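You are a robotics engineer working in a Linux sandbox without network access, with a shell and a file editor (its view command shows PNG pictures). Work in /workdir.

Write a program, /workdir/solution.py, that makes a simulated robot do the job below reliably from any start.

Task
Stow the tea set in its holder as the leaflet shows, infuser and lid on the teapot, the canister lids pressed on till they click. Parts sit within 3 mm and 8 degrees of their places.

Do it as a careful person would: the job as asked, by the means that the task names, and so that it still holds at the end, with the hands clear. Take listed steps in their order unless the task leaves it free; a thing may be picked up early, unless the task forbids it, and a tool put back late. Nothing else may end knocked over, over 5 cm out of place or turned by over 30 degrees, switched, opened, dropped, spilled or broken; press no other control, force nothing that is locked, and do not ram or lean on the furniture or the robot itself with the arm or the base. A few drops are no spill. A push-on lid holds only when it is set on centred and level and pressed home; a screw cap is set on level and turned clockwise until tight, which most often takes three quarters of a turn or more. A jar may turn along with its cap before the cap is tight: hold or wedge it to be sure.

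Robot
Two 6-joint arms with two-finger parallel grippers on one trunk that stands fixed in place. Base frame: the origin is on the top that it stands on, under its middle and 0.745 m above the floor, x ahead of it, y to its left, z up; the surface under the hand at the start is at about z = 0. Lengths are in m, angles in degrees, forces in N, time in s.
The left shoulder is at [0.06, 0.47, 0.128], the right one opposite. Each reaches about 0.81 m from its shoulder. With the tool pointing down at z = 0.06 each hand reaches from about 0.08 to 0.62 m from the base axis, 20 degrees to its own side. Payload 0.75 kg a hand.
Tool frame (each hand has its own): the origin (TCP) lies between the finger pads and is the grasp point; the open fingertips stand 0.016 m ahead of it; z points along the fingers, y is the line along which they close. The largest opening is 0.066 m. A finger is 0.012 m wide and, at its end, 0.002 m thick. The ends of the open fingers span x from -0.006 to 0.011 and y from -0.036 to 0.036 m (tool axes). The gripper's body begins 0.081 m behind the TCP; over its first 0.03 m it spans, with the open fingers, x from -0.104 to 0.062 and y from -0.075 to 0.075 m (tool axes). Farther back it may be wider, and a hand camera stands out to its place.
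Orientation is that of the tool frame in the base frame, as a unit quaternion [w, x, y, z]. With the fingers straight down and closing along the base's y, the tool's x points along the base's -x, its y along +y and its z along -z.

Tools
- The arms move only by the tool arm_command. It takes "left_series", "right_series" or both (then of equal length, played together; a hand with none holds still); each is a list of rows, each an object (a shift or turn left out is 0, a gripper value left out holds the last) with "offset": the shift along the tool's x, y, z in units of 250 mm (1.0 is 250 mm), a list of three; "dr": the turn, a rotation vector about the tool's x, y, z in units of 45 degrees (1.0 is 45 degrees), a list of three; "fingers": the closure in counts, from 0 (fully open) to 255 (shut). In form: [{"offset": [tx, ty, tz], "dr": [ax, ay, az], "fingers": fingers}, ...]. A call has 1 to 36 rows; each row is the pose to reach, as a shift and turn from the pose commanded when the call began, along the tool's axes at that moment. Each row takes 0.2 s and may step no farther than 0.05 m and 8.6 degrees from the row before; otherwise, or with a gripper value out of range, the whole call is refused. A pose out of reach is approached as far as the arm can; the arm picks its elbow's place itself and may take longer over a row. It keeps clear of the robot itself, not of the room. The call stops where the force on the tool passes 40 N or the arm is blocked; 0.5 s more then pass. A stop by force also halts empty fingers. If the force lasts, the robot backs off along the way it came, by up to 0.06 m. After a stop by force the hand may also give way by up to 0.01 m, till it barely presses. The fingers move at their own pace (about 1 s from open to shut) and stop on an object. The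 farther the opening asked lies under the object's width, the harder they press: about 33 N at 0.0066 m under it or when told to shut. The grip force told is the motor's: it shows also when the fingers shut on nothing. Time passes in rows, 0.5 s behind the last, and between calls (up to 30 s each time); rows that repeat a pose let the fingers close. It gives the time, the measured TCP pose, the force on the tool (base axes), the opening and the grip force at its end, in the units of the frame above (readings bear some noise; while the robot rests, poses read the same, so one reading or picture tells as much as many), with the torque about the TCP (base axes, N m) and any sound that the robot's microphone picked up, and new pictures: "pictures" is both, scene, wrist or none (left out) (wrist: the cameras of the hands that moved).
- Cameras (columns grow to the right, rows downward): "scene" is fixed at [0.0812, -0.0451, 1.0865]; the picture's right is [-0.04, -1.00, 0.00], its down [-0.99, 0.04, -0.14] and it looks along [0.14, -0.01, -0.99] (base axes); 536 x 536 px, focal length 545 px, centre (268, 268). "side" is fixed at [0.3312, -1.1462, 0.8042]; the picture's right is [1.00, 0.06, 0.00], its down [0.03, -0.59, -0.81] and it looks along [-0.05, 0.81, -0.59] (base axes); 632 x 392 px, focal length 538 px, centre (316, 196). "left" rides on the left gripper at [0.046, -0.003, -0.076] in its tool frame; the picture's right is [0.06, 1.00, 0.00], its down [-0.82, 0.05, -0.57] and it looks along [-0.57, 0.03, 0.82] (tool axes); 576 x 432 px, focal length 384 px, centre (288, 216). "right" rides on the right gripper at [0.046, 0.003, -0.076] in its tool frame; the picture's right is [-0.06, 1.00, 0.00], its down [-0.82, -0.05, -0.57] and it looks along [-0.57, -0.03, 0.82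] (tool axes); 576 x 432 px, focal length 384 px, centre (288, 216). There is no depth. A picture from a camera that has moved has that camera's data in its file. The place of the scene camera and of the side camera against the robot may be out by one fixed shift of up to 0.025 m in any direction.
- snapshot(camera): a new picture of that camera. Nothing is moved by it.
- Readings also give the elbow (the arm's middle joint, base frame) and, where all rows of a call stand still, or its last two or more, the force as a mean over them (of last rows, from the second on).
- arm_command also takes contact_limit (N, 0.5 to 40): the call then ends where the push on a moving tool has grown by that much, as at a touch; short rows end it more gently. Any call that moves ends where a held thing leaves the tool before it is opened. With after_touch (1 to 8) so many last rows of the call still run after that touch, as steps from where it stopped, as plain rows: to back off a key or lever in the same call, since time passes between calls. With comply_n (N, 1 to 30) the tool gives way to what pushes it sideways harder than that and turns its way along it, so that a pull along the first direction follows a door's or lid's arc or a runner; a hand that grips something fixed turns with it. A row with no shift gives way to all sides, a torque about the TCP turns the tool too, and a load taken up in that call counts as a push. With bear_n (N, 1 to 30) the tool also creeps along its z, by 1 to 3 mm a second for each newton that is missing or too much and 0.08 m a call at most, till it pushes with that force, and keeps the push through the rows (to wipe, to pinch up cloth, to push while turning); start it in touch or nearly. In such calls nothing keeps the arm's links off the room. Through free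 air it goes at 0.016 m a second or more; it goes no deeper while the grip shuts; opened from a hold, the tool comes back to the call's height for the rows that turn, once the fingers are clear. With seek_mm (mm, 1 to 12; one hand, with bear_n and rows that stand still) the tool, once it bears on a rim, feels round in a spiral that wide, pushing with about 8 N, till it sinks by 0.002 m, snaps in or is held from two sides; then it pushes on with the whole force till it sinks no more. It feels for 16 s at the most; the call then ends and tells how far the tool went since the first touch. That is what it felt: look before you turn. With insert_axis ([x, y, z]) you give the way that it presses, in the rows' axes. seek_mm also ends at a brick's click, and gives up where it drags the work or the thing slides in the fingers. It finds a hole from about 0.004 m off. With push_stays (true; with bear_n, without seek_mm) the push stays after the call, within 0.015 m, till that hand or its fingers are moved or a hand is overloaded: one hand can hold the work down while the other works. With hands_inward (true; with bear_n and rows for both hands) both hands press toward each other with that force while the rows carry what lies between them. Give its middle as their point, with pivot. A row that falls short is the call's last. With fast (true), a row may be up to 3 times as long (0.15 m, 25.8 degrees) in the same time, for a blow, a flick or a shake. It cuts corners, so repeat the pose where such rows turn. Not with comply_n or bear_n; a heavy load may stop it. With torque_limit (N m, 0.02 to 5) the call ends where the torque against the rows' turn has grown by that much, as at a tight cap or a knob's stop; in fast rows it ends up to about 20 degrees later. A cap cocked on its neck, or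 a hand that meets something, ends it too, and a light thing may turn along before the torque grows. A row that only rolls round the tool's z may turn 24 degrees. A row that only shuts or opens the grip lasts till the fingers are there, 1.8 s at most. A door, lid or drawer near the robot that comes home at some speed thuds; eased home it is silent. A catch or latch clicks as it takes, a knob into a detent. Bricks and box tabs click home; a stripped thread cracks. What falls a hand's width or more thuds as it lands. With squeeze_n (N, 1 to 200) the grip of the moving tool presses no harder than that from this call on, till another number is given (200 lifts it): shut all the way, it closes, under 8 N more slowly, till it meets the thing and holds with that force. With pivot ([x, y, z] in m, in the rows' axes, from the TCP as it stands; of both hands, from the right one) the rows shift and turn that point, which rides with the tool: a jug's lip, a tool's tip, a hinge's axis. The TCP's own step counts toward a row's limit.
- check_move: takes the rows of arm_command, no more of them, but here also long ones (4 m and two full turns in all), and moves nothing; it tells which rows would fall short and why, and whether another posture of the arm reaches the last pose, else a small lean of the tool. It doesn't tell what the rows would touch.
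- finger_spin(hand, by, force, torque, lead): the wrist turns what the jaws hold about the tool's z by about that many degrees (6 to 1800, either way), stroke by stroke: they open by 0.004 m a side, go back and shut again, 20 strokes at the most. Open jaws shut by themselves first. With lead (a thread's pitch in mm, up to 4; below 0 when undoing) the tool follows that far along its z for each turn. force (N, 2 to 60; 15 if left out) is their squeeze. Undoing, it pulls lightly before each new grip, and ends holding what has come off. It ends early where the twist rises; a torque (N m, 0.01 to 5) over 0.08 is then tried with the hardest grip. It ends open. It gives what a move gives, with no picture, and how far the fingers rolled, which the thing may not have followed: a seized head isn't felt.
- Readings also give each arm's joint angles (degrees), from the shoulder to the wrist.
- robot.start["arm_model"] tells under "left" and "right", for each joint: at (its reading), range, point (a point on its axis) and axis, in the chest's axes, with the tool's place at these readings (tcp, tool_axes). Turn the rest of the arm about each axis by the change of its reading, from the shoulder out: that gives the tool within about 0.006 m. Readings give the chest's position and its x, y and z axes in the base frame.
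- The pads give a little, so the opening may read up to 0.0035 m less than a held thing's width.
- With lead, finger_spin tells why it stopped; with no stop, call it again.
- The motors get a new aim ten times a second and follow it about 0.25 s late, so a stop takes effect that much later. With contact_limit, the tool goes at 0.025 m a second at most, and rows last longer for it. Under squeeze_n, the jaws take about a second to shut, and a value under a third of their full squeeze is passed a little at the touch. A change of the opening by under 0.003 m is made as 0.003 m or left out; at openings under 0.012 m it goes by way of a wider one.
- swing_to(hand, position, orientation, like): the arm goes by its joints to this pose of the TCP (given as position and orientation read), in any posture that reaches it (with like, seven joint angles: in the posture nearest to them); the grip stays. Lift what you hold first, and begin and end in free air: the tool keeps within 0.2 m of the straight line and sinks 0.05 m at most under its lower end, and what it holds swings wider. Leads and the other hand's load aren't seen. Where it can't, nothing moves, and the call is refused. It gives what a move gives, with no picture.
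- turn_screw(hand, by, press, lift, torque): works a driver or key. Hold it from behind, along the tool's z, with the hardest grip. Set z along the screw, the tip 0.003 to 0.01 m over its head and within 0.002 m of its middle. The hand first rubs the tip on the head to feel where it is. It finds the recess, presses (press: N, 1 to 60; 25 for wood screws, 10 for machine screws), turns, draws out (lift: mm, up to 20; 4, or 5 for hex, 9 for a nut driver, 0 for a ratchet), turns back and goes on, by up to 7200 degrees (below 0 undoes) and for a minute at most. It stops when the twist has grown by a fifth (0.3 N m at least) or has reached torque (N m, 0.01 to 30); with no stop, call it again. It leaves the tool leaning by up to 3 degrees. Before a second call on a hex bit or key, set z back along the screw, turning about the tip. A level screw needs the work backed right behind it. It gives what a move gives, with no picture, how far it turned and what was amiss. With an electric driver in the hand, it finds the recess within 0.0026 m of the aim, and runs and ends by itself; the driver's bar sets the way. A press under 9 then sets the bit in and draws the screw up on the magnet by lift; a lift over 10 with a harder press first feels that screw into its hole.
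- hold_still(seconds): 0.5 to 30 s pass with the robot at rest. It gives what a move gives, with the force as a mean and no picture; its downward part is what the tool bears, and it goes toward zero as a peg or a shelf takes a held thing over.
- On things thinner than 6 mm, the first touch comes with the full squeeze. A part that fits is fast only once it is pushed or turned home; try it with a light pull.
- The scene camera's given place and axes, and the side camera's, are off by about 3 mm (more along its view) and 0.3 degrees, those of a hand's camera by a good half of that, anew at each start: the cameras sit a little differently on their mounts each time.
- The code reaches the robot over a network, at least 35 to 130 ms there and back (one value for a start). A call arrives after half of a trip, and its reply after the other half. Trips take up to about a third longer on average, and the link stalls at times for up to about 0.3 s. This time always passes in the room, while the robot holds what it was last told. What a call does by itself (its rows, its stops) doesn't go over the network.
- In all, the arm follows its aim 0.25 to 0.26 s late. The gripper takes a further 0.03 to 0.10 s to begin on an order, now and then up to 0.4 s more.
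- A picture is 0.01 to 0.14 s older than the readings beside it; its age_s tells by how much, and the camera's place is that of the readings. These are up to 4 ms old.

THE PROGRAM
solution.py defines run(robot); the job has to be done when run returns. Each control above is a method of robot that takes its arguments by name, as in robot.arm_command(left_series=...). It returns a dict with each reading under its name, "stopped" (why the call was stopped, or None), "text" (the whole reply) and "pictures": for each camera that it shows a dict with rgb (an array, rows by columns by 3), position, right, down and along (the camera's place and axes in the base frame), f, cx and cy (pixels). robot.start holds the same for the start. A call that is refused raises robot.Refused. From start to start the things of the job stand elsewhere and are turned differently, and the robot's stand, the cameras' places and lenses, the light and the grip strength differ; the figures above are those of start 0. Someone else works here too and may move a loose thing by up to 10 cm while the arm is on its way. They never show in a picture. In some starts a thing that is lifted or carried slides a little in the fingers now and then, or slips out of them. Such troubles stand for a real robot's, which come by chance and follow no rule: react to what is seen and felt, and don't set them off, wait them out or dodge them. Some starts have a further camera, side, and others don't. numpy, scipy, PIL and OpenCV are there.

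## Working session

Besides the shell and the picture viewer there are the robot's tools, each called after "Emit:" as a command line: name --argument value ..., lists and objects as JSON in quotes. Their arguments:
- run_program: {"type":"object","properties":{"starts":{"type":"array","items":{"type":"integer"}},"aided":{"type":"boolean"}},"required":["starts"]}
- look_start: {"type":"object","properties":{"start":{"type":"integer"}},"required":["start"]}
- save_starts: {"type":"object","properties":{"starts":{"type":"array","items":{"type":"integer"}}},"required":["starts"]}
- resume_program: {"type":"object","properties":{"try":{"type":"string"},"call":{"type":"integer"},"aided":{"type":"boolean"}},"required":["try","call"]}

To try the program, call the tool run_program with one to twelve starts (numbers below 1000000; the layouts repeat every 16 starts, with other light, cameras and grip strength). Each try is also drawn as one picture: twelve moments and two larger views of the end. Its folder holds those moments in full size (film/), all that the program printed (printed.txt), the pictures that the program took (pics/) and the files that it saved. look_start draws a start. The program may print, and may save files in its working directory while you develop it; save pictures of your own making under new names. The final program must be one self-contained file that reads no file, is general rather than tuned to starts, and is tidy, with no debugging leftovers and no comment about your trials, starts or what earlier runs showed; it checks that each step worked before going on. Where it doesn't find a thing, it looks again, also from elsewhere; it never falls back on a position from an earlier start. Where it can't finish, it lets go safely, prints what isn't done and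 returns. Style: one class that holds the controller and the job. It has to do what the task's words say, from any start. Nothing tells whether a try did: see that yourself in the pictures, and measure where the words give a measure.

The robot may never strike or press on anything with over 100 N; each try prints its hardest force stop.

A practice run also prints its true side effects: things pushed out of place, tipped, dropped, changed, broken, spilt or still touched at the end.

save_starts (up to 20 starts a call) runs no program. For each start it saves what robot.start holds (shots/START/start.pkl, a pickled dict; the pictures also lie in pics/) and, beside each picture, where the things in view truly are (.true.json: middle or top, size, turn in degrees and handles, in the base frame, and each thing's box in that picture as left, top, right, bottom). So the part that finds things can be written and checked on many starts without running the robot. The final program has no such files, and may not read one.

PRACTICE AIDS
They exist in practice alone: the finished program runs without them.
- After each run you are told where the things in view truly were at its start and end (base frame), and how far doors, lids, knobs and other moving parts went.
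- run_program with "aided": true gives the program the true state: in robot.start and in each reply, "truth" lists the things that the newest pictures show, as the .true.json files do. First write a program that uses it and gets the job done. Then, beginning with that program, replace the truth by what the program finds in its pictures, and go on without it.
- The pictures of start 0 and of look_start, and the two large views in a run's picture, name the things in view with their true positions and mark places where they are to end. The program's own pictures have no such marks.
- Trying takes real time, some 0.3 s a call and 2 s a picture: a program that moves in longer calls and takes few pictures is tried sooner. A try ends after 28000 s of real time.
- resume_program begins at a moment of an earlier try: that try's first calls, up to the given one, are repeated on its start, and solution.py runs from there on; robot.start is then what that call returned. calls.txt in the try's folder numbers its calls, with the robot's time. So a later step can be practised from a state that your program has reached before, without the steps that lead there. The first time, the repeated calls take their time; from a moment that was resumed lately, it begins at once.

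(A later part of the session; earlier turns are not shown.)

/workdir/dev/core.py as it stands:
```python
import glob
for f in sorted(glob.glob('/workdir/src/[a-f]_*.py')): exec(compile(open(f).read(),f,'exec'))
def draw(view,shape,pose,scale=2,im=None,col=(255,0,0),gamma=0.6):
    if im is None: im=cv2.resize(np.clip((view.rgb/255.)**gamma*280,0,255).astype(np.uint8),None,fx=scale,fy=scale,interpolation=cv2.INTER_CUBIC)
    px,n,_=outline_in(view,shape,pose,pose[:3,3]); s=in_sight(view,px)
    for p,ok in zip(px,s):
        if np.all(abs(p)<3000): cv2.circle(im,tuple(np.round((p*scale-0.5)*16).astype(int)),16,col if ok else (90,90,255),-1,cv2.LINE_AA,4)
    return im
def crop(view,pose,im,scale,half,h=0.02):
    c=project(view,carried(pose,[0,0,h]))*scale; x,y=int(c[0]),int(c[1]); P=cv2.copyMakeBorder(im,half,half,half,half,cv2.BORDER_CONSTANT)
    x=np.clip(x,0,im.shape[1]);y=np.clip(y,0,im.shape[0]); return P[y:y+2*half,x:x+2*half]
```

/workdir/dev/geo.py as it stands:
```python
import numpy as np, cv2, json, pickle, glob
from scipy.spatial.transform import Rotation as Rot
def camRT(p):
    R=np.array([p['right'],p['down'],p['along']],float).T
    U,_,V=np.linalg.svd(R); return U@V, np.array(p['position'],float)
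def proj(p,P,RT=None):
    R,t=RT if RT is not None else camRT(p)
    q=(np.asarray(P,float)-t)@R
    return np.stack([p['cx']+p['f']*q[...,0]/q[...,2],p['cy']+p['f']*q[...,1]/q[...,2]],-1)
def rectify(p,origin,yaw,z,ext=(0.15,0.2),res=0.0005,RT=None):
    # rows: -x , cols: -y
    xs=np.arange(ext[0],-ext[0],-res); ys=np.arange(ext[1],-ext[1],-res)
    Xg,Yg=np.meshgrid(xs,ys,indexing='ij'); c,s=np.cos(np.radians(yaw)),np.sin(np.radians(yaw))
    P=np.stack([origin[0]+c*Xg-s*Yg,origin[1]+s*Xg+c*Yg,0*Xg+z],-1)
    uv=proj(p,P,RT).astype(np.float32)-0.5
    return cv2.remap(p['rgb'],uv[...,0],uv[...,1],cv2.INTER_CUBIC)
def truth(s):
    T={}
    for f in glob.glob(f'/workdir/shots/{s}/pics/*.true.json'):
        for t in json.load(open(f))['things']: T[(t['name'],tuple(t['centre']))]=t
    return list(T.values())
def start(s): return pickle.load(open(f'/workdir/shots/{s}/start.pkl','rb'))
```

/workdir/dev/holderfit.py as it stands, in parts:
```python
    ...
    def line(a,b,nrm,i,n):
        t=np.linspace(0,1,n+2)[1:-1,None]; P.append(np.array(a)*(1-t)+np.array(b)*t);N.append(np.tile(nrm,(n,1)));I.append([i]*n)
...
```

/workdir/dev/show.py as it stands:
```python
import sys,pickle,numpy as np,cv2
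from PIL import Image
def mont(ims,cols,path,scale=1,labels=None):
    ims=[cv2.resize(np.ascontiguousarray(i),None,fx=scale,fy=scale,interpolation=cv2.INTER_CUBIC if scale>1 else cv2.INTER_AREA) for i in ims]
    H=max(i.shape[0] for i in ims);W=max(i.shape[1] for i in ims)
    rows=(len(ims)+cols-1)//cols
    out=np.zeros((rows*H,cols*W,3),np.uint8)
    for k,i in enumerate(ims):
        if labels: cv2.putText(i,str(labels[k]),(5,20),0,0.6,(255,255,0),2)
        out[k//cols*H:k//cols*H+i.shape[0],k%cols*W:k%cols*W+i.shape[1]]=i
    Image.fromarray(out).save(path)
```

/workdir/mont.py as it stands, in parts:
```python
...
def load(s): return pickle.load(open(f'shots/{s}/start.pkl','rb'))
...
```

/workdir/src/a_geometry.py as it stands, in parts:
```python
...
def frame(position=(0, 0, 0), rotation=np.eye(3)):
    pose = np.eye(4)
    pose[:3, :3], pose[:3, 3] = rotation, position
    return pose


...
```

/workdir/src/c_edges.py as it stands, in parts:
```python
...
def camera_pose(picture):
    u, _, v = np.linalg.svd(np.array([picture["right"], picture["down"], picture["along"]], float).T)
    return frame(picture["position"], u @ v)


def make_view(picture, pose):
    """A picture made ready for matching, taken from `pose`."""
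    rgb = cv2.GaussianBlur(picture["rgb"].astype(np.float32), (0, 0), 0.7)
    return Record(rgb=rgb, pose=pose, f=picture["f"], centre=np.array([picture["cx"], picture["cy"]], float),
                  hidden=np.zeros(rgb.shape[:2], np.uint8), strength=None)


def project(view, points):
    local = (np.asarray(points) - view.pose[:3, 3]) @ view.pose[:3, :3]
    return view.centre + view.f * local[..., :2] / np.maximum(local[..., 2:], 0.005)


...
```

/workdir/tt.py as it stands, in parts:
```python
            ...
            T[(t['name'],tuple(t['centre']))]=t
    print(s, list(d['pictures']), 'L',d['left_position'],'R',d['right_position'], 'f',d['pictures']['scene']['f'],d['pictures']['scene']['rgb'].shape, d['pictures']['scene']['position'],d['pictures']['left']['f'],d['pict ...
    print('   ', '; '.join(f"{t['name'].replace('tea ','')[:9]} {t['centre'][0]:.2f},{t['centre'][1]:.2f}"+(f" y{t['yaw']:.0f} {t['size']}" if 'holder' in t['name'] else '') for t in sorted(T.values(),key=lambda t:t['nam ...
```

View /workdir/v/a.png

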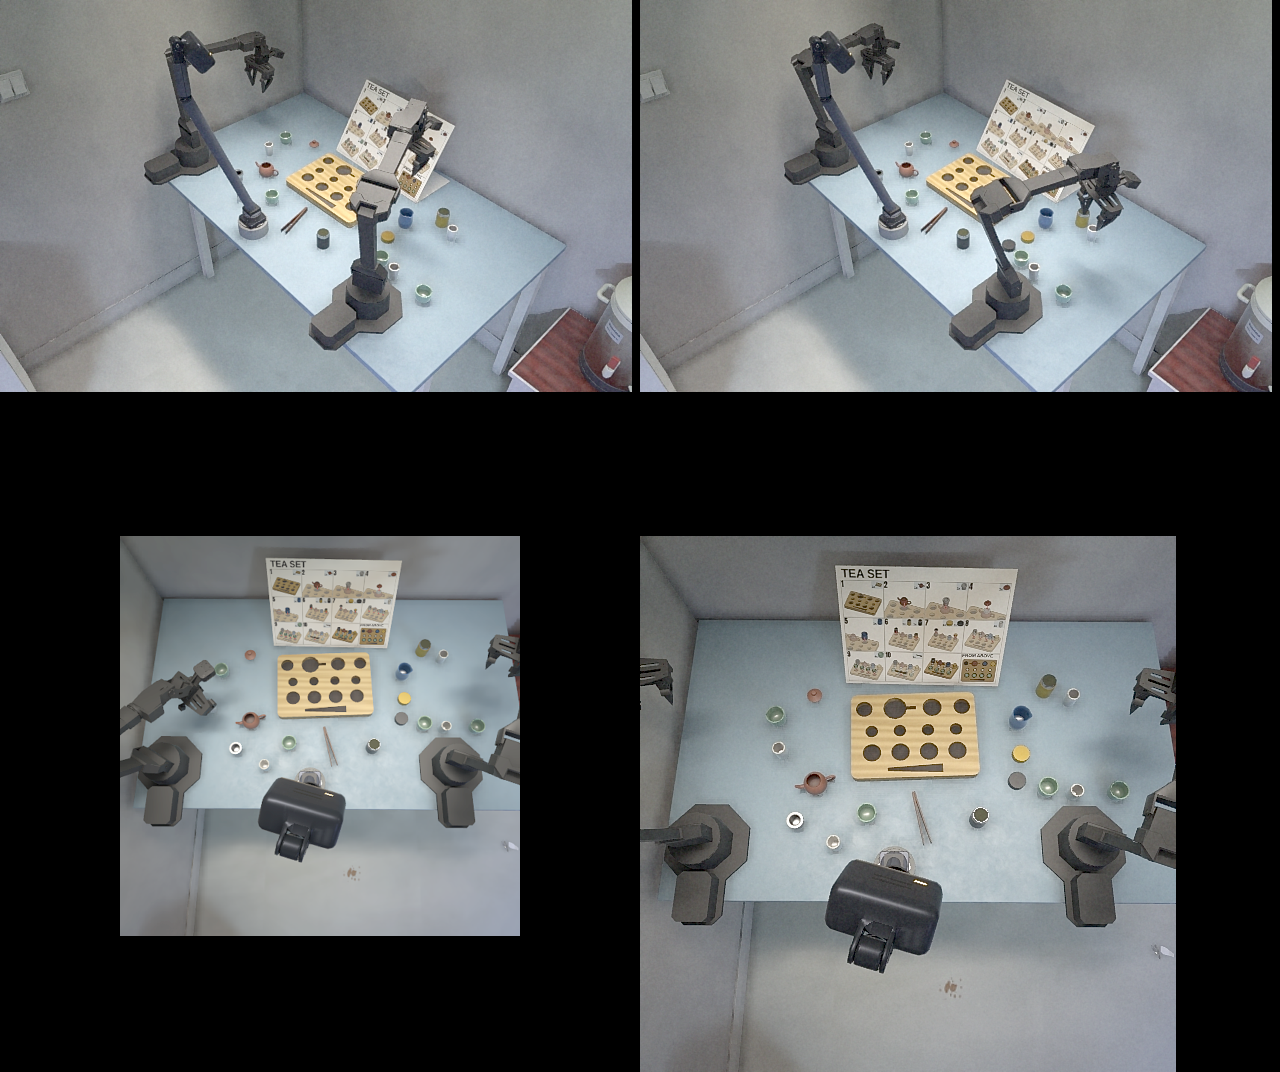

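```bash
cd /workdir; cat > /tmp/a.py <<'E'
import sys; sys.path.insert(0,'dev')
from show import *
from geo import *
ims=[]
for s in range(16):
    p=start(s)['pictures']['scene']
    im=rectify(p,(0.25,0),0,0,ext=(0.5,0.85),res=0.0036)
    im=np.clip((im/255.)**0.6*280,0,255).astype(np.uint8)
    for y in (0.6,-0.6): cv2.line(im,(int((0.85-y)/0.0036),0),(int((0.85-y)/0.0036),400),(255,0,0),1)
    ims.append(im)
mont(ims,4,'v/a.png',labels=list(range(16)))
for s in range(16):
    T=truth(s)
    ys=[t['centre'][1] for t in T]; xs=[t['centre'][0] for t in T]
    st=start(s)
    print(s,round(min(ys),2),round(max(ys),2),round(min(xs),2),round(max(xs),2),st['left_position'],st['right_position'],st['left_elbow'],st['right_elbow'])
E
python /tmp/a.py
```

```text
0 -0.44 0.36 0.0 0.54 [0.3519, 0.0286, 0.2184] [0.3057, -0.2868, 0.3411] [0.205, 0.2499, 0.2829] [0.0838, -0.4521, 0.432]
1 -0.48 0.51 0.04 0.43 [0.3449, 0.0693, 0.2156] [0.3067, -0.1764, 0.2851] [0.1771, 0.3048, 0.358] [0.1209, -0.398, 0.419]
2 -0.51 0.52 -0.01 0.56 [0.2871, -0.007, 0.2147] [0.3942, -0.4685, 0.203] [0.1731, 0.233, 0.2859] [0.0999, -0.4702, 0.4309]
3 -0.45 0.44 -0.0 0.47 [0.2871, 0.0098, 0.2157] [0.3066, -0.2851, 0.3278] [0.162, 0.2629, 0.3291] [0.082, -0.4532, 0.433]
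4 -0.52 0.41 0.11 0.48 [0.3958, 0.4706, 0.2648] [0.3201, -0.4824, 0.2723] [0.102, 0.4701, 0.4309] [0.027, -0.4679, 0.4321]
5 -0.59 0.43 0.03 0.54 [0.3955, 0.4715, 0.2336] [0.2995, -0.3421, 0.2405] [0.0988, 0.47, 0.4309] [0.0379, -0.4821, 0.4331]
6 -0.45 0.46 0.01 0.38 [0.3245, 0.1399, 0.2567] [0.3105, -0.1689, 0.2834] [0.143, 0.3669, 0.404] [0.126, -0.3907, 0.416]
7 -0.3 0.57 0.06 0.51 [0.31, 0.1714, 0.2869] [0.3961, -0.4685, 0.2772] [0.1251, 0.3921, 0.4169] [0.104, -0.4699, 0.4308]
8 -0.56 0.32 0.06 0.49 [0.3944, 0.4688, 0.2016] [0.3128, -0.3566, 0.3122] [0.1, 0.4701, 0.431] [0.0517, -0.4741, 0.434]
9 -0.36 0.53 0.01 0.48 [0.3509, 0.0347, 0.2153] [0.3373, -0.2473, 0.2653] [0.1981, 0.2633, 0.3059] [0.1082, -0.4309, 0.4279]
10 -0.51 0.49 0.03 0.56 [0.2879, 0.0234, 0.2573] [0.3102, -0.3486, 0.317] [0.1699, 0.255, 0.316] [0.0541, -0.4731, 0.4341]
11 -0.37 0.58 0.07 0.48 [0.3204, 0.1477, 0.2182] [0.3335, -0.1131, 0.2173] [0.135, 0.378, 0.4101] [0.154, -0.346, 0.3909]
12 -0.24 0.58 0.07 0.48 [0.3323, 0.1161, 0.2163] [0.3949, -0.4718, 0.2077] [0.153, 0.349, 0.3928] [0.1, -0.4699, 0.431]
13 -0.36 0.39 0.06 0.53 [0.396, 0.471, 0.2477] [0.2831, -0.3656, 0.2544] [0.1, 0.47, 0.431] [0.0151, -0.4911, 0.4301]
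14 -0.35 0.51 0.11 0.55 [0.3421, 0.0842, 0.2161] [0.2727, -0.2263, 0.3283] [0.1699, 0.3199, 0.3709] [0.0879, -0.4372, 0.4307]
15 -0.34 0.56 0.07 0.47 [0.3293, 0.1263, 0.2172] [0.3236, -0.1394, 0.2458] [0.147, 0.359, 0.3991] [0.1411, -0.3679, 0.4049]
```

View /workdir/v/a.png

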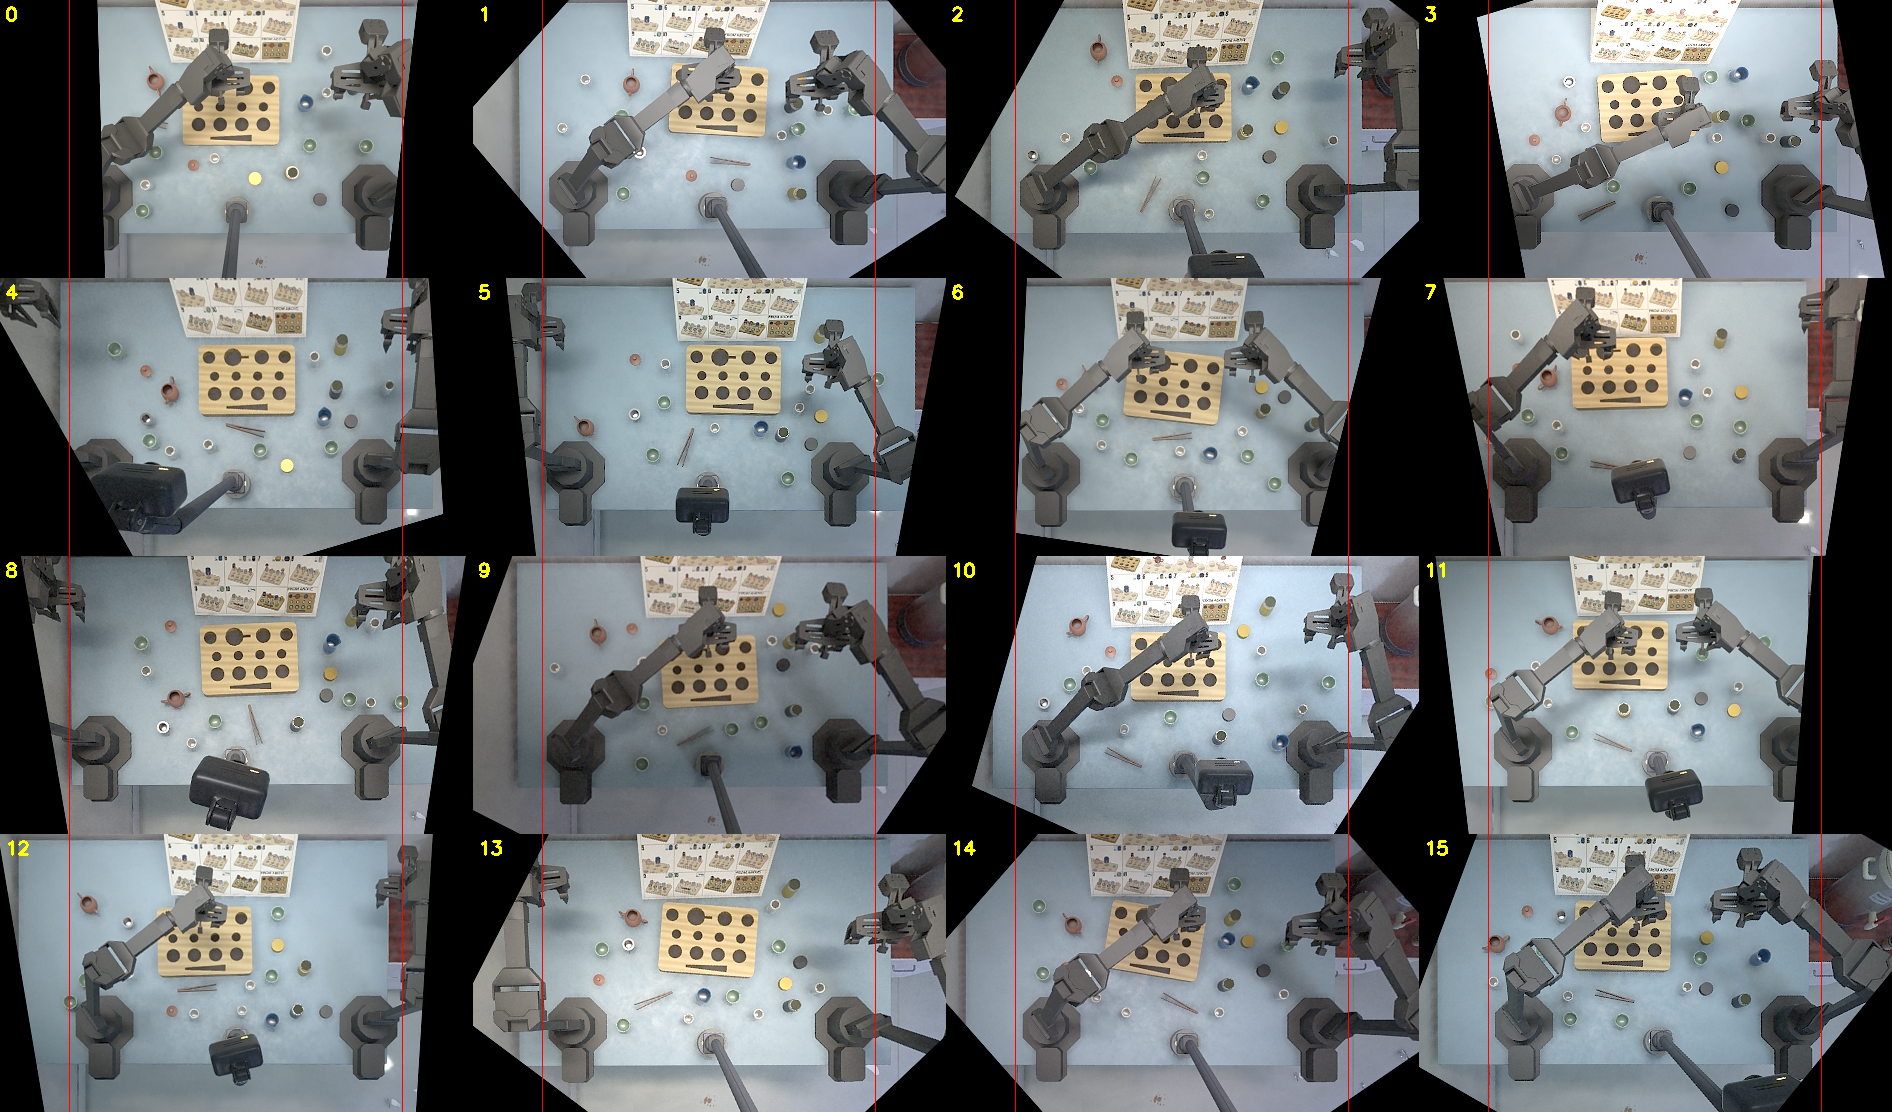

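```bash
cd /workdir; cat dev/errm2.py; cat dev/t1.py; cat > /tmp/a.py <<'E'
import sys; sys.path.insert(0,'dev')
from show import *
from geo import *
for r in ('002_start0','004_start13','005_start8'):
    L=pickle.load(open(f'runs/{r}/log.pkl','rb'))
    print(r,[(i,t,list(x['pictures'])) for i,(t,c,x) in enumerate(L) if x.get('pictures')])
L=pickle.load(open(f'runs/004_start13/log.pkl','rb'))
for t in L[0][2]['truth']: print(t)
E
python /tmp/a.py | sed "s/\['left'\]/L/g; s/\['right'\]/R/g" | cut -c1-1500
```

```text
import pickle,numpy as np
from kin import *; from geo import *; from base import quat2R
from scipy.optimize import least_squares
np.set_printoptions(linewidth=220,suppress=True,precision=2)
g,D=pickle.load(open('/workdir/v/hold.pkl','rb'))
for s in (0,5,7):
    L=pickle.load(open(f'/workdir/runs/003_start{s}/log.pkl','rb')); H=[(c,r) for t,c,r in L if t=='hold']
    for d,(c,r) in zip([d for d in D if d['s']==s],H): d['qc']=ik(d['hand'],*c[d['hand']])
for d in D:
    h=d['hand']; d['R'],d['t']=d['Rh']@d['RT'][0],d['Rh']@d['RT'][1]+d['th']; R0,t0=camRT(d['p'])
    d['q']=plain(h,d['r'][h+'_joint angles']); p,R=fk(h,d['q']); d['cR']=R.T@R0; d['ct']=R.T@(t0-p)
def pred(d,x):
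    h=d['hand'];q=d['q'].copy(); p,R=fk(h,q)
    a=np.sin(q[1]+BEND);b=np.sin(q[1]+q[2]); 
    e=d['qc']-q-np.radians([0,-1.2,-.4,0,-.1,0])
    q=q+np.radians(x[:6])+np.radians([0,x[18]*(a*0.8+b*0.5),x[19]*b,0,0,0])+x[20:26]*e
    p,R=fk(h,q); Rb=Rot.from_rotvec(np.radians(x[9:12])).as_matrix()
    Rc=R@Rot.from_rotvec(np.radians(x[15:18])).as_matrix()@d['cR']; t=p+R@(d['ct']+x[12:15]*1e-3)
    return Rb@Rc, SH[h]+Rb@(t-SH[h])+x[6:9]*1e-3
for name,sig in (('joints+cam',[4]*6+[.5]*3+[.01,.01,.3]+[2]*3+[.2]*3+[1e-3]*2+[1e-3]*6),('+base',[4]*6+[15]*3+[.01,.01,.3]+[2]*3+[.2]*3+[1e-3]*2+[1e-3]*6),('+baserot',[4]*6+[15]*3+[2,2,.3]+[2]*3+[.2]*3+[1e-3]*2+[1e-3]*6),('+grav+play',[4]*6+[15]*3+[.01,.01,.3]+[2]*3+[.2]*3+[1]*2+[.5]*6)):
  print(name); sig=np.array(sig)
  for s in (0,5,7):
    for h in ('left','right'):
        U=[d for d in D if d['s']==s and d['hand']==h and len(d['idx'])>170]
        def res(x):
            o=[]
            for d in U:
                R,t=pred(d,x); o.append(np.r_[(t-d['t'])*1e3,np.degrees(Rot.from_matrix(R@d['R'].T).as_rotvec())/0.15])
            return np.r_[np.concatenate(o),x/sig]
        o=least_squares(res,np.zeros(26),x_scale=sig); r=o.fun[:-26].reshape(-1,6)*[1,1,1,.15,.15,.15]
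        print(s,h[0],'rms',np.sqrt((r**2).mean(0)),'q',o.x[:6],'b',o.x[6:9],*([o.x[9:12]] if 'rot' in name else []),'cam',o.x[12:15],*([o.x[18:]] if 'grav' in name else []))
from core import *
import pickle,time
g,D=pickle.load(open('/workdir/v/hold.pkl','rb'))
H=holder_shape(); t0=time.time(); out=[]
for d in D:
    v=make_view(d['p'],camera_pose(d['p'])); hp=frame(d['th'],d['Rh'])
    cv2.fillPoly(v.hidden,[np.array([[0,140],[165,100],[185,170],[90,432],[0,432]]),np.array([[576,140],[410,100],[390,170],[485,432],[576,432]])],1)
    f=fit_edges(v,H,hp,[6*MM]*3+[2.5*DEG]*3,np.array(d['r'][d['hand']+'_position']),reach=20)
    T=inv(f.pose)@v.pose; out.append((round(f.support,2),f.seen,round(norm(T[:3,3]-d['RT'][1])*1e3,1)))
print(time.time()-t0,' '.join(f'{a:.2f}/{c}' for a,b,c in out if a<0.93 or c>0.7))
002_start0 [(0, 'start', ['scene', 'right', 'left', 'side']), (3, 'snap', ['scene']), (4, 'snap', ['side']), (5, 'move', L), (6, 'leaf', L), (7, 'leaf', L), (8, 'leaf', L), (9, 'leaf', L), (10, 'leaf', L), (11, 'leaf', L), (12, 'leaf', L), (13, 'move', L), (14, 'move', L), (15, 'move', L), (16, 'move', L), (17, 'move', L), (18, 'move', L), (19, 'move', L), (20, 'move', L), (21, 'move', L), (22, 'move', L), (24, 'move', L), (25, 'move', L), (27, 'move', L), (28, 'move', L), (30, 'move', L), (31, 'move', L), (33, 'move', L), (34, 'move', L), (36, 'move', L), (37, 'move', L), (40, 'move', R), (41, 'move', R), (43, 'move', R), (44, 'move', R), (46, 'move', R), (47, 'move', R), (49, 'move', R), (50, 'move', R), (52, 'move', R), (53, 'move', R)]
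004_start13 [(0, 'start', ['scene', 'right', 'left', 'side']), (3, 'snap', ['scene']), (4, 'snap', ['side']), (6, 'hold', L), (7, 'hold', L), (8, 'hold', L), (9, 'hold', L), (10, 'hold', L), (11, 'hold', L), (12, 'hold', L), (13, 'hold', L), (15, 'leaf', L), (21, 'clay teapot', L), (24, 'clay teapot', L), (27, 'clay teapot', L), (30, 'clay teapot', L), (33, 'tea infuser', L), (36, 'tea infuser', L), (39, 'tea infuser', L), (42, 'tea infuser', L), (45, 'teapot lid', L), (48, 'teapot lid', L), (51, 'teapot lid', L), (54, 'teapot lid', L), (57, 'pair of tea tongs', L), (60, 'pair of tea tongs', L), (63, 'pair of tea tongs', L), (66, 'pair of tea tongs', L), (69, 'tasting cup', L), (72, 'tasting cup', L), (75, 'tasting cup', L), (78, 'tasting cup', L), (81, 'aroma cup', L), (84, 'aroma cup', L), (87, 'aroma cup', L), (90, 'aroma cup', L), (94, 'hold', R), (95, 'hold', R), (96, 'hold', R), (97, 'hold', R), (98, 'hold', R), (99, 'hold', R), (100, 'hold', R), (101, 'hold', R), (103, 'leaf', R)]
005_start8 [(0, 'start', ['scene', 'right', 'left', 'side']), (3, 'snap', ['scene']), (4, 'snap', ['side']), (6, 'hold', L), (7, 'hold', L), (8, 'hold', L), (9, 'hold', L), (10, 'hold', L), (11, 'hold', L), (12, 'hold', L), (13, 'hold', L), (14, 'hold', L), (15, 'hold', L), (17, 'fing', L), (18, 'fing', L), (19, 'fing', L), (20, 'fing', L), (21, 'fing', L), (24, 'tasting cup', L), (27, 'tasting cup', L), (30, 'tasting cup', L), (33, 'tasting cup', L), (36, 'aroma cup', L), (39, 'aroma cup', L), (42, 'aroma cup', L)]
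{'name': 'tea set holder', 'centre': [0.357, 0.012, 0.015], 'size': [0.33, 0.236, 0.03], 'yaw': -95.0, 'tilt': 0, 'foot_top_z': [0.0, 0.03]}
{'name': 'tasting cup', 'centre': [0.324, 0.378, 0.018], 'size': [0.049, 0.049, 0.036], 'yaw': 160.0, 'tilt': 0, 'foot_top_z': [0.0, 0.036]}
{'name': 'aroma cup', 'centre': [0.084, 0.083, 0.025], 'size': [0.033, 0.033, 0.05], 'yaw': 45.0, 'tilt': 0, 'foot_top_z': [0.0, 0.05]}
{'name': 'tasting cup', 'centre': [0.064, 0.306, 0.018], 'size': [0.049, 0.049, 0.036], 'yaw': -174.0, 'tilt': 0, 'foot_top_z': [0.0, 0.036]}
{'name': 'aroma cup', 'centre': [0.099, -0.154, 0.025], 'size': [0.033, 0.033, 0.05], 'yaw': -17.0, 'tilt': 0, 'foot_top_z': [0.0, 0.05]}
{'name': 'tasting cup', 'centre': [0.332, -0.229, 0.018], 'size': [0.049, 0.049, 0.036], 'yaw': -71.0, 'tilt': 0, 'foot_top_z': [0.0, 0.036]}
{'name': 'aroma cup', 'centre': [0.469, -0.211, 0.025], 'size': [0.033, 0.033, 0.05], 'yaw': -177.0, 'tilt': 0, 'foot_top_z': [0.0, 0.05]}
{'name': 'tasting cup', 'centre': [0.16, -0.071, 0.018], 'size': [0.049, 0.049, 0.036], 'yaw': 16.0, 'tilt': 0, 'foot_top_z': [0.0, 0.036]}
{'name': 'aroma cup', 'centre': [0.186, -0.362, 0.025], 'size': [0.033, 0.033, 0.05], 'yaw': 108.0, 'tilt': 0, 'foot_top_z': [0.0, 0.05]}
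{'name': 'clay teapot', 'centre': [0.433, 0.27, 0.023], 'size': [0.107, 0.06, 0.045], 'yaw': -108.0, 'tilt': 0, 'foot_top_z': [0.0, 0.045]}
{'name': 'tea infuser', 'centre': [0.339, 0.287, 0.019], 'size': [0.041, 0.041, 0.038], 'yaw': -93.0, 'tilt': 0, 'foot_top_z': [0.0, 0.038]}
{'name': 'teapot lid', 'centre': [0.223, 0.394, 0.013], 'size': [0.041, 0.041, 0.026], 'yaw': 24.0, 'tilt': 0, 'foot_top_z': [0.0, 0.026]}
{'name': 'tea pitcher', 'centre': [0.162, 0.032, 0.03], 'size': [0.049, 0.049, 0.06], 'yaw': -163.0, 'tilt': 0, 'foot_top_z': [0.0, 0.06]}
{'name': 'black tea canister', 'centre': [0.128, -0.275, 0.03], 'size': [0.043, 0.043, 0.06], 'yaw': -103.0, 'tilt': 0, 'foot_top_z': [0.0, 0.06]}
{'name': 'gold tea canister', 'centre': [0.532, -0.273, 0.03], 'size': [0.043, 0.043, 0.06], 'yaw': 169.0, 'tilt': 0, 'foot_top_z': [0.0, 0.06]}
{'name': 'pair of tea tongs', 'centre': [0.154, 0.201, 0.008], 'size': [0.14, 0.022, 0.016], 'yaw': 113.0, 'tilt': 0, 'foot_top_z': [0.0, 0.016]}
```

```bash
cd /workdir/dev; python errm2.py | tail -14 | cut -c1-260; cat fr.py
```

```text
+baserot
0 l rms [0.67 1.27 0.41 0.12 0.1  0.18] q [ 0.36 -0.2   0.1  -1.54 -0.93 -0.52] b [-3.5   1.65  2.6 ] [0.06 0.38 0.  ] cam [-2.31  0.83  1.63]
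0 r rms [0.67 0.84 0.69 0.15 0.08 0.21] q [-0.95 -0.74 -1.31  3.02  0.74  0.95] b [-3.58 -3.82 -1.25] [ 0.06  1.41 -0.01] cam [-1.28  0.43  1.14]
5 l rms [0.21 0.44 0.24 0.04 0.03 0.06] q [ 0.13 -0.72 -0.46 -1.78  2.47  0.66] b [ 9.78  5.09 -0.76] [0.02 0.79 0.  ] cam [ 0.06 -2.62 -0.06]
5 r rms [0.24 0.26 0.29 0.04 0.04 0.1 ] q [-1.12  0.33  0.03  2.37 -1.87  0.48] b [-8.67 -0.01 -0.33] [ 0.42 -0.24 -0.01] cam [0.25 2.29 0.57]
7 l rms [0.54 0.76 0.5  0.16 0.11 0.26] q [-0.71  0.18  0.35  3.21  1.25 -0.87] b [ 3.48 -4.45  1.92] [ 0.47 -0.35 -0.  ] cam [ 1.98 -2.06  0.1 ]
7 r rms [0.69 0.64 1.1  0.1  0.14 0.16] q [ 1.34 -0.17 -0.07 -3.    1.24 -1.17] b [ 7.65 -0.06  4.02] [-0.75  0.14  0.01] cam [ 0.26 -1.81  1.59]
+grav+play
0 l rms [0.7  0.75 0.69 0.12 0.08 0.08] q [ 0.33  0.38 -0.41 -1.77 -0.84 -0.53] b [-2.87  2.63  1.76] cam [-2.36  0.84  0.96] [-0.26  0.33 -0.39 -0.14 -0.18 -0.14 -0.3  -0.45]
0 r rms [0.97 0.8  0.91 0.13 0.08 0.19] q [-0.86  0.05 -1.18  4.09  0.95  0.95] b [ 0.94 -6.35 -3.46] cam [-1.05  0.92  0.42] [-0.17 -0.34 -0.29  0.02  0.03 -0.42 -0.03 -0.51]
5 l rms [0.38 0.35 0.77 0.09 0.04 0.06] q [ 0.13 -0.17 -0.27 -2.37  2.41  0.64] b [11.97  6.13 -1.16] cam [ 0.03 -2.53 -0.22] [-0.21 -0.11 -0.12 -0.07 -0.18 -0.09 -0.05 -0.16]
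5 r rms [0.21 0.19 0.2  0.04 0.06 0.06] q [-1.15  0.07 -0.36  2.44 -1.68  0.41] b [-9.01 -0.34 -0.92] cam [0.25 2.23 0.4 ] [-0.14  0.16 -0.03  0.01 -0.02 -0.15 -0.04 -0.22]
7 l rms [0.37 0.8  0.94 0.12 0.1  0.18] q [-0.58  0.51 -0.55  3.63  1.63 -0.85] b [ 0.38 -5.71  0.49] cam [ 1.89 -1.72  0.16] [-0.04  0.41 -0.27 -0.12 -0.12 -0.54 -0.28 -0.44]
7 r rms [0.73 0.6  1.02 0.09 0.11 0.1 ] q [ 1.28  0.08 -0.07 -3.19  1.64 -1.27] b [6.49 0.97 1.07] cam [ 0.02 -2.    1.92] [ 0.23 -0.24  0.04 -0.01  0.03 -0.39 -0.07 -0.37]
import pickle,numpy as np
from kin import *; from base import quat2R
np.set_printoptions(linewidth=220,suppress=True,precision=2)
for run in ('003_start0','003_start5','003_start7','004_start13'):
    L=pickle.load(open(f'/workdir/runs/{run}/log.pkl','rb'))
    for h in ('left','right'):
        rows=[]
        for (t0,c0,r0),(t,c,r) in zip(L[1:],L[2:]):
            if t.startswith(('hys','swing','snap','still')) or np.allclose(c0[h][0],c[h][0]): continue
            p0,R0=c0[h];p,R=c[h]; w=Rot.from_matrix(R0.T@R).as_rotvec()
            qc=ik(h,p,R); qb=ik(h,p0+(p-p0)*0.75,R0@Rot.from_rotvec(w*0.75).as_matrix()); q=plain(h,r[h+'_joint angles'])
            rows.append((np.degrees(q-qc),np.degrees(qc-qb),q))
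        if len(rows)<14: continue
        E,Dq,Q=map(np.array,zip(*rows)); out=''
        for j in range(6):
            m=abs(Dq[:,j])>0.7; tz=np.array([fk(h,q)[1][:,2]@Rz(q[0])[:,0] for q in Q])
            G={1:[np.sin(Q[:,1]+BEND),np.sin(Q[:,1]+Q[:,2])],2:[np.sin(Q[:,1]+Q[:,2])],4:[tz]}.get(j,[np.ones(len(Q))])
            A=np.array([-np.sign(Dq[:,j])]+G).T[m]; x=np.linalg.lstsq(A,E[m,j],rcond=None)[0]
            out+=f' j{j+1} {x} s{np.std(E[m,j]-A@x):.2f}'
        print(run[4:],h[0],len(rows),out)
```

```bash
cd /workdir; cat > /tmp/a.py <<'E'
import sys; sys.path.insert(0,'dev')
from show import *
from geo import *
L=pickle.load(open('runs/005_start8/log.pkl','rb'))
ims=[L[i][2]['pictures']['left']['rgb'] for i in (21,17,19,20)]
ims=[np.clip((i/255.)**0.5*300,0,255).astype(np.uint8) for i in ims]
mont(ims,2,'v/a.png',scale=1.6)
E
python /tmp/a.py
```

```text
(no output)
```

View /workdir/v/a.png

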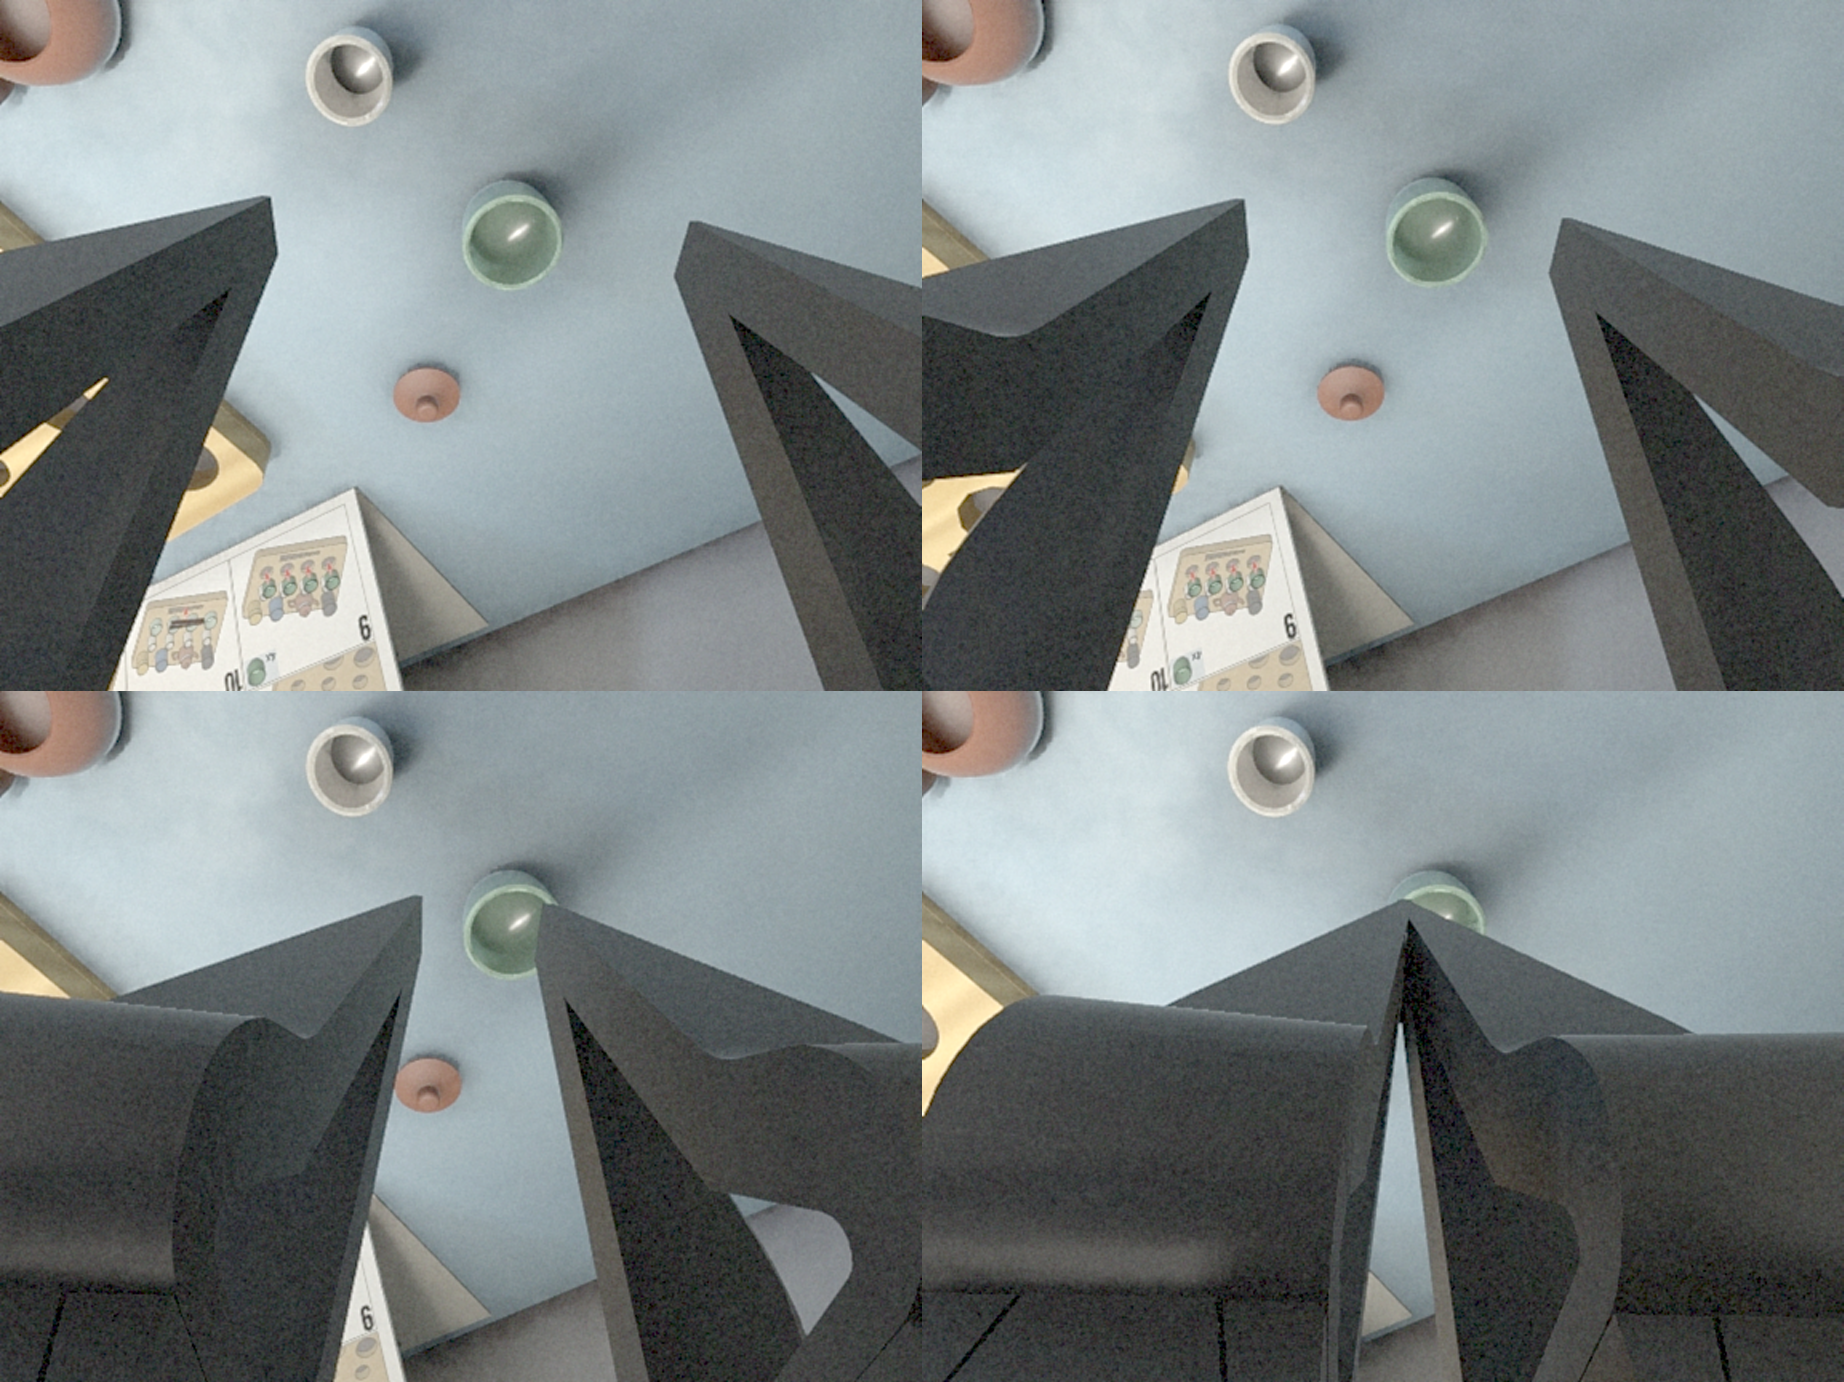

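```bash
cd /workdir/dev; cat > fing.py <<'E'
from core import *
import pickle
from geo import start
np.set_printoptions(linewidth=200,suppress=True,precision=2)
def tool_of(r,h): q=r[h+'_orientation']; return frame(r[h+'_position'],Rotation.from_quat([*q[1:],q[0]]).as_matrix())
L=pickle.load(open('/workdir/runs/005_start8/log.pkl','rb'))
V=[]
for i in (21,17,18,19):
    r=L[i][2]; p=r['pictures']['left']; V.append((make_view(p,inv(tool_of(r,'left'))@camera_pose(p)),r['left_grip_width']))
print(V[0][0].pose)
for s in range(16):
    st=start(s)
    for h in HANDS:
        p=st['pictures'][h]; T=inv(tool_of(st,h))@camera_pose(p)
        print(s,h[0],(T[:3,3]*1e3).round(1),T[:3,2].round(3),T[:3,0].round(3),p['f'],p['rgb'].shape,p['cx'],end=' | ')
    print()
# clicked corners
obs=[(0,-1,0,(269,197)),(0,-1,1,(277,255)),(1,-1,0,(321,200)),(1,-1,1,(326,257)),(3,-1,0,(420,205)),(3,-1,1,(421,267)),
(0,1,0,(691,222)),(0,1,1,(675,275)),(1,1,0,(642,218)),(1,1,1,(627,272)),(3,1,0,(543,214)),(3,1,1,(537,269))]
def res(x):
    o=[]
    for v,sg,k,px in obs:
        P=x[:6].reshape(2,3)[k]*MM*[1,sg,1]+[0,sg*V[v][1]/2+x[6]*MM,0]
        o.append(project(V[v][0],P)-np.array(px)/1.6)
    return np.ravel(o)
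o=least_squares(res,[6,0,16,-6,0,16,0]); print(o.x,o.fun)
E
python fing.py | cut -c1-260
```

```text
[[ 0.06 -0.82 -0.57  0.05]
 [ 1.    0.05  0.04 -0.  ]
 [-0.   -0.57  0.82 -0.08]
 [ 0.    0.    0.    1.  ]]
0 l [ 45.6  -2.  -75.8] [-0.57  0.04  0.82] [ 0.06  1.   -0.  ] 384.0 (432, 576, 3) 288.0 | 0 r [ 46.5   3.1 -75.1] [-0.57 -0.04  0.82] [-0.06  1.   -0.  ] 384.0 (432, 576, 3) 288.0 | 
1 l [ 45.   -3.4 -75.6] [-0.57  0.04  0.82] [ 0.06  1.   -0.  ] 384.0 (432, 576, 3) 288.0 | 1 r [ 46.2   3.1 -75.2] [-0.57 -0.03  0.82] [-0.06  1.   -0.  ] 384.0 (432, 576, 3) 288.0 | 
2 l [ 45.3  -3.2 -75.5] [-0.57  0.04  0.82] [ 0.06  1.   -0.  ] 384.0 (432, 576, 3) 288.0 | 2 r [ 46.1   2.7 -75.5] [-0.57 -0.03  0.82] [-0.06  1.   -0.  ] 384.0 (432, 576, 3) 288.0 | 
3 l [ 45.1  -2.4 -75.4] [-0.57  0.04  0.82] [0.06 1.   0.  ] 384.0 (432, 576, 3) 288.0 | 3 r [ 46.2   3.4 -74.9] [-0.57 -0.04  0.82] [-0.06  1.    0.  ] 384.0 (432, 576, 3) 288.0 | 
4 l [ 48.   -2.9 -75.5] [-0.57  0.04  0.82] [ 0.06  1.   -0.  ] 384.0 (432, 576, 3) 288.0 | 4 r [ 46.5   2.4 -74.8] [-0.57 -0.04  0.82] [-0.06  1.    0.  ] 384.0 (432, 576, 3) 288.0 | 
5 l [ 46.1  -4.3 -75.7] [-0.57  0.03  0.82] [0.06 1.   0.  ] 384.0 (432, 576, 3) 288.0 | 5 r [ 46.1   3.  -74.9] [-0.57 -0.04  0.82] [-0.06  1.    0.  ] 384.0 (432, 576, 3) 288.0 | 
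6 l [ 47.2  -2.9 -75.7] [-0.57  0.03  0.82] [0.06 1.   0.  ] 384.0 (432, 576, 3) 288.0 | 6 r [ 46.4   2.7 -74.9] [-0.57 -0.04  0.82] [-0.06  1.    0.  ] 384.0 (432, 576, 3) 288.0 | 
7 l [ 46.2  -2.  -75.8] [-0.57  0.04  0.82] [ 0.06  1.   -0.  ] 384.0 (432, 576, 3) 288.0 | 7 r [ 46.3   2.8 -75. ] [-0.57 -0.03  0.82] [-0.06  1.   -0.  ] 384.0 (432, 576, 3) 288.0 | 
8 l [ 45.2  -1.8 -75.7] [-0.57  0.04  0.82] [ 0.06  1.   -0.  ] 384.0 (432, 576, 3) 288.0 | 8 r [ 46.6   3.  -74.8] [-0.57 -0.04  0.82] [-0.06  1.    0.  ] 384.0 (432, 576, 3) 288.0 | 
9 l [ 46.2  -1.8 -75.6] [-0.57  0.03  0.82] [0.06 1.   0.  ] 384.0 (432, 576, 3) 288.0 | 9 r [ 46.4   3.  -75.1] [-0.57 -0.04  0.82] [-0.06  1.    0.  ] 384.0 (432, 576, 3) 288.0 | 
10 l [ 46.6  -2.1 -75.8] [-0.57  0.04  0.82] [ 0.06  1.   -0.  ] 384.0 (432, 576, 3) 288.0 | 10 r [ 46.9   2.5 -75.1] [-0.57 -0.03  0.82] [-0.06  1.   -0.  ] 384.0 (432, 576, 3) 288.0 | 
11 l [ 47.4  -2.2 -75.8] [-0.57  0.03  0.82] [0.06 1.   0.  ] 384.0 (432, 576, 3) 288.0 | 11 r [ 46.7   3.  -75.3] [-0.57 -0.04  0.82] [-0.06  1.    0.  ] 384.0 (432, 576, 3) 288.0 | 
12 l [ 45.9  -3.6 -75.7] [-0.57  0.03  0.82] [0.06 1.   0.  ] 384.0 (432, 576, 3) 288.0 | 12 r [ 46.3   2.9 -75.3] [-0.57 -0.04  0.82] [-0.06  1.    0.  ] 384.0 (432, 576, 3) 288.0 | 
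13 l [ 45.5  -2.9 -75.3] [-0.57  0.04  0.82] [0.06 1.   0.  ] 384.0 (432, 576, 3) 288.0 | 13 r [ 46.1   2.8 -75. ] [-0.57 -0.03  0.82] [-0.06  1.   -0.  ] 384.0 (432, 576, 3) 288.0 | 
14 l [ 45.9  -3.7 -76.1] [-0.57  0.03  0.82] [0.06 1.   0.  ] 384.0 (432, 576, 3) 288.0 | 14 r [ 46.4   2.6 -75.1] [-0.57 -0.04  0.82] [-0.06  1.    0.  ] 384.0 (432, 576, 3) 288.0 | 
15 l [ 46.6  -3.8 -75.3] [-0.57  0.04  0.82] [0.06 1.   0.  ] 384.0 (432, 576, 3) 288.0 | 15 r [ 46.3   2.8 -75.2] [-0.57 -0.04  0.82] [-0.06  1.    0.  ] 384.0 (432, 576, 3) 288.0 | 
[ 8.28  0.35 16.02 -1.49  0.16 15.64  4.11] [-0.11 -0.27 -0.33 -0.32  0.15  0.47  0.12  0.72  0.47  0.82 -0.27 -2.37  0.18 -0.83 -0.1   0.56 -0.67  0.39  0.09  1.26  1.11 -0.53 -0.69  0.13]
```

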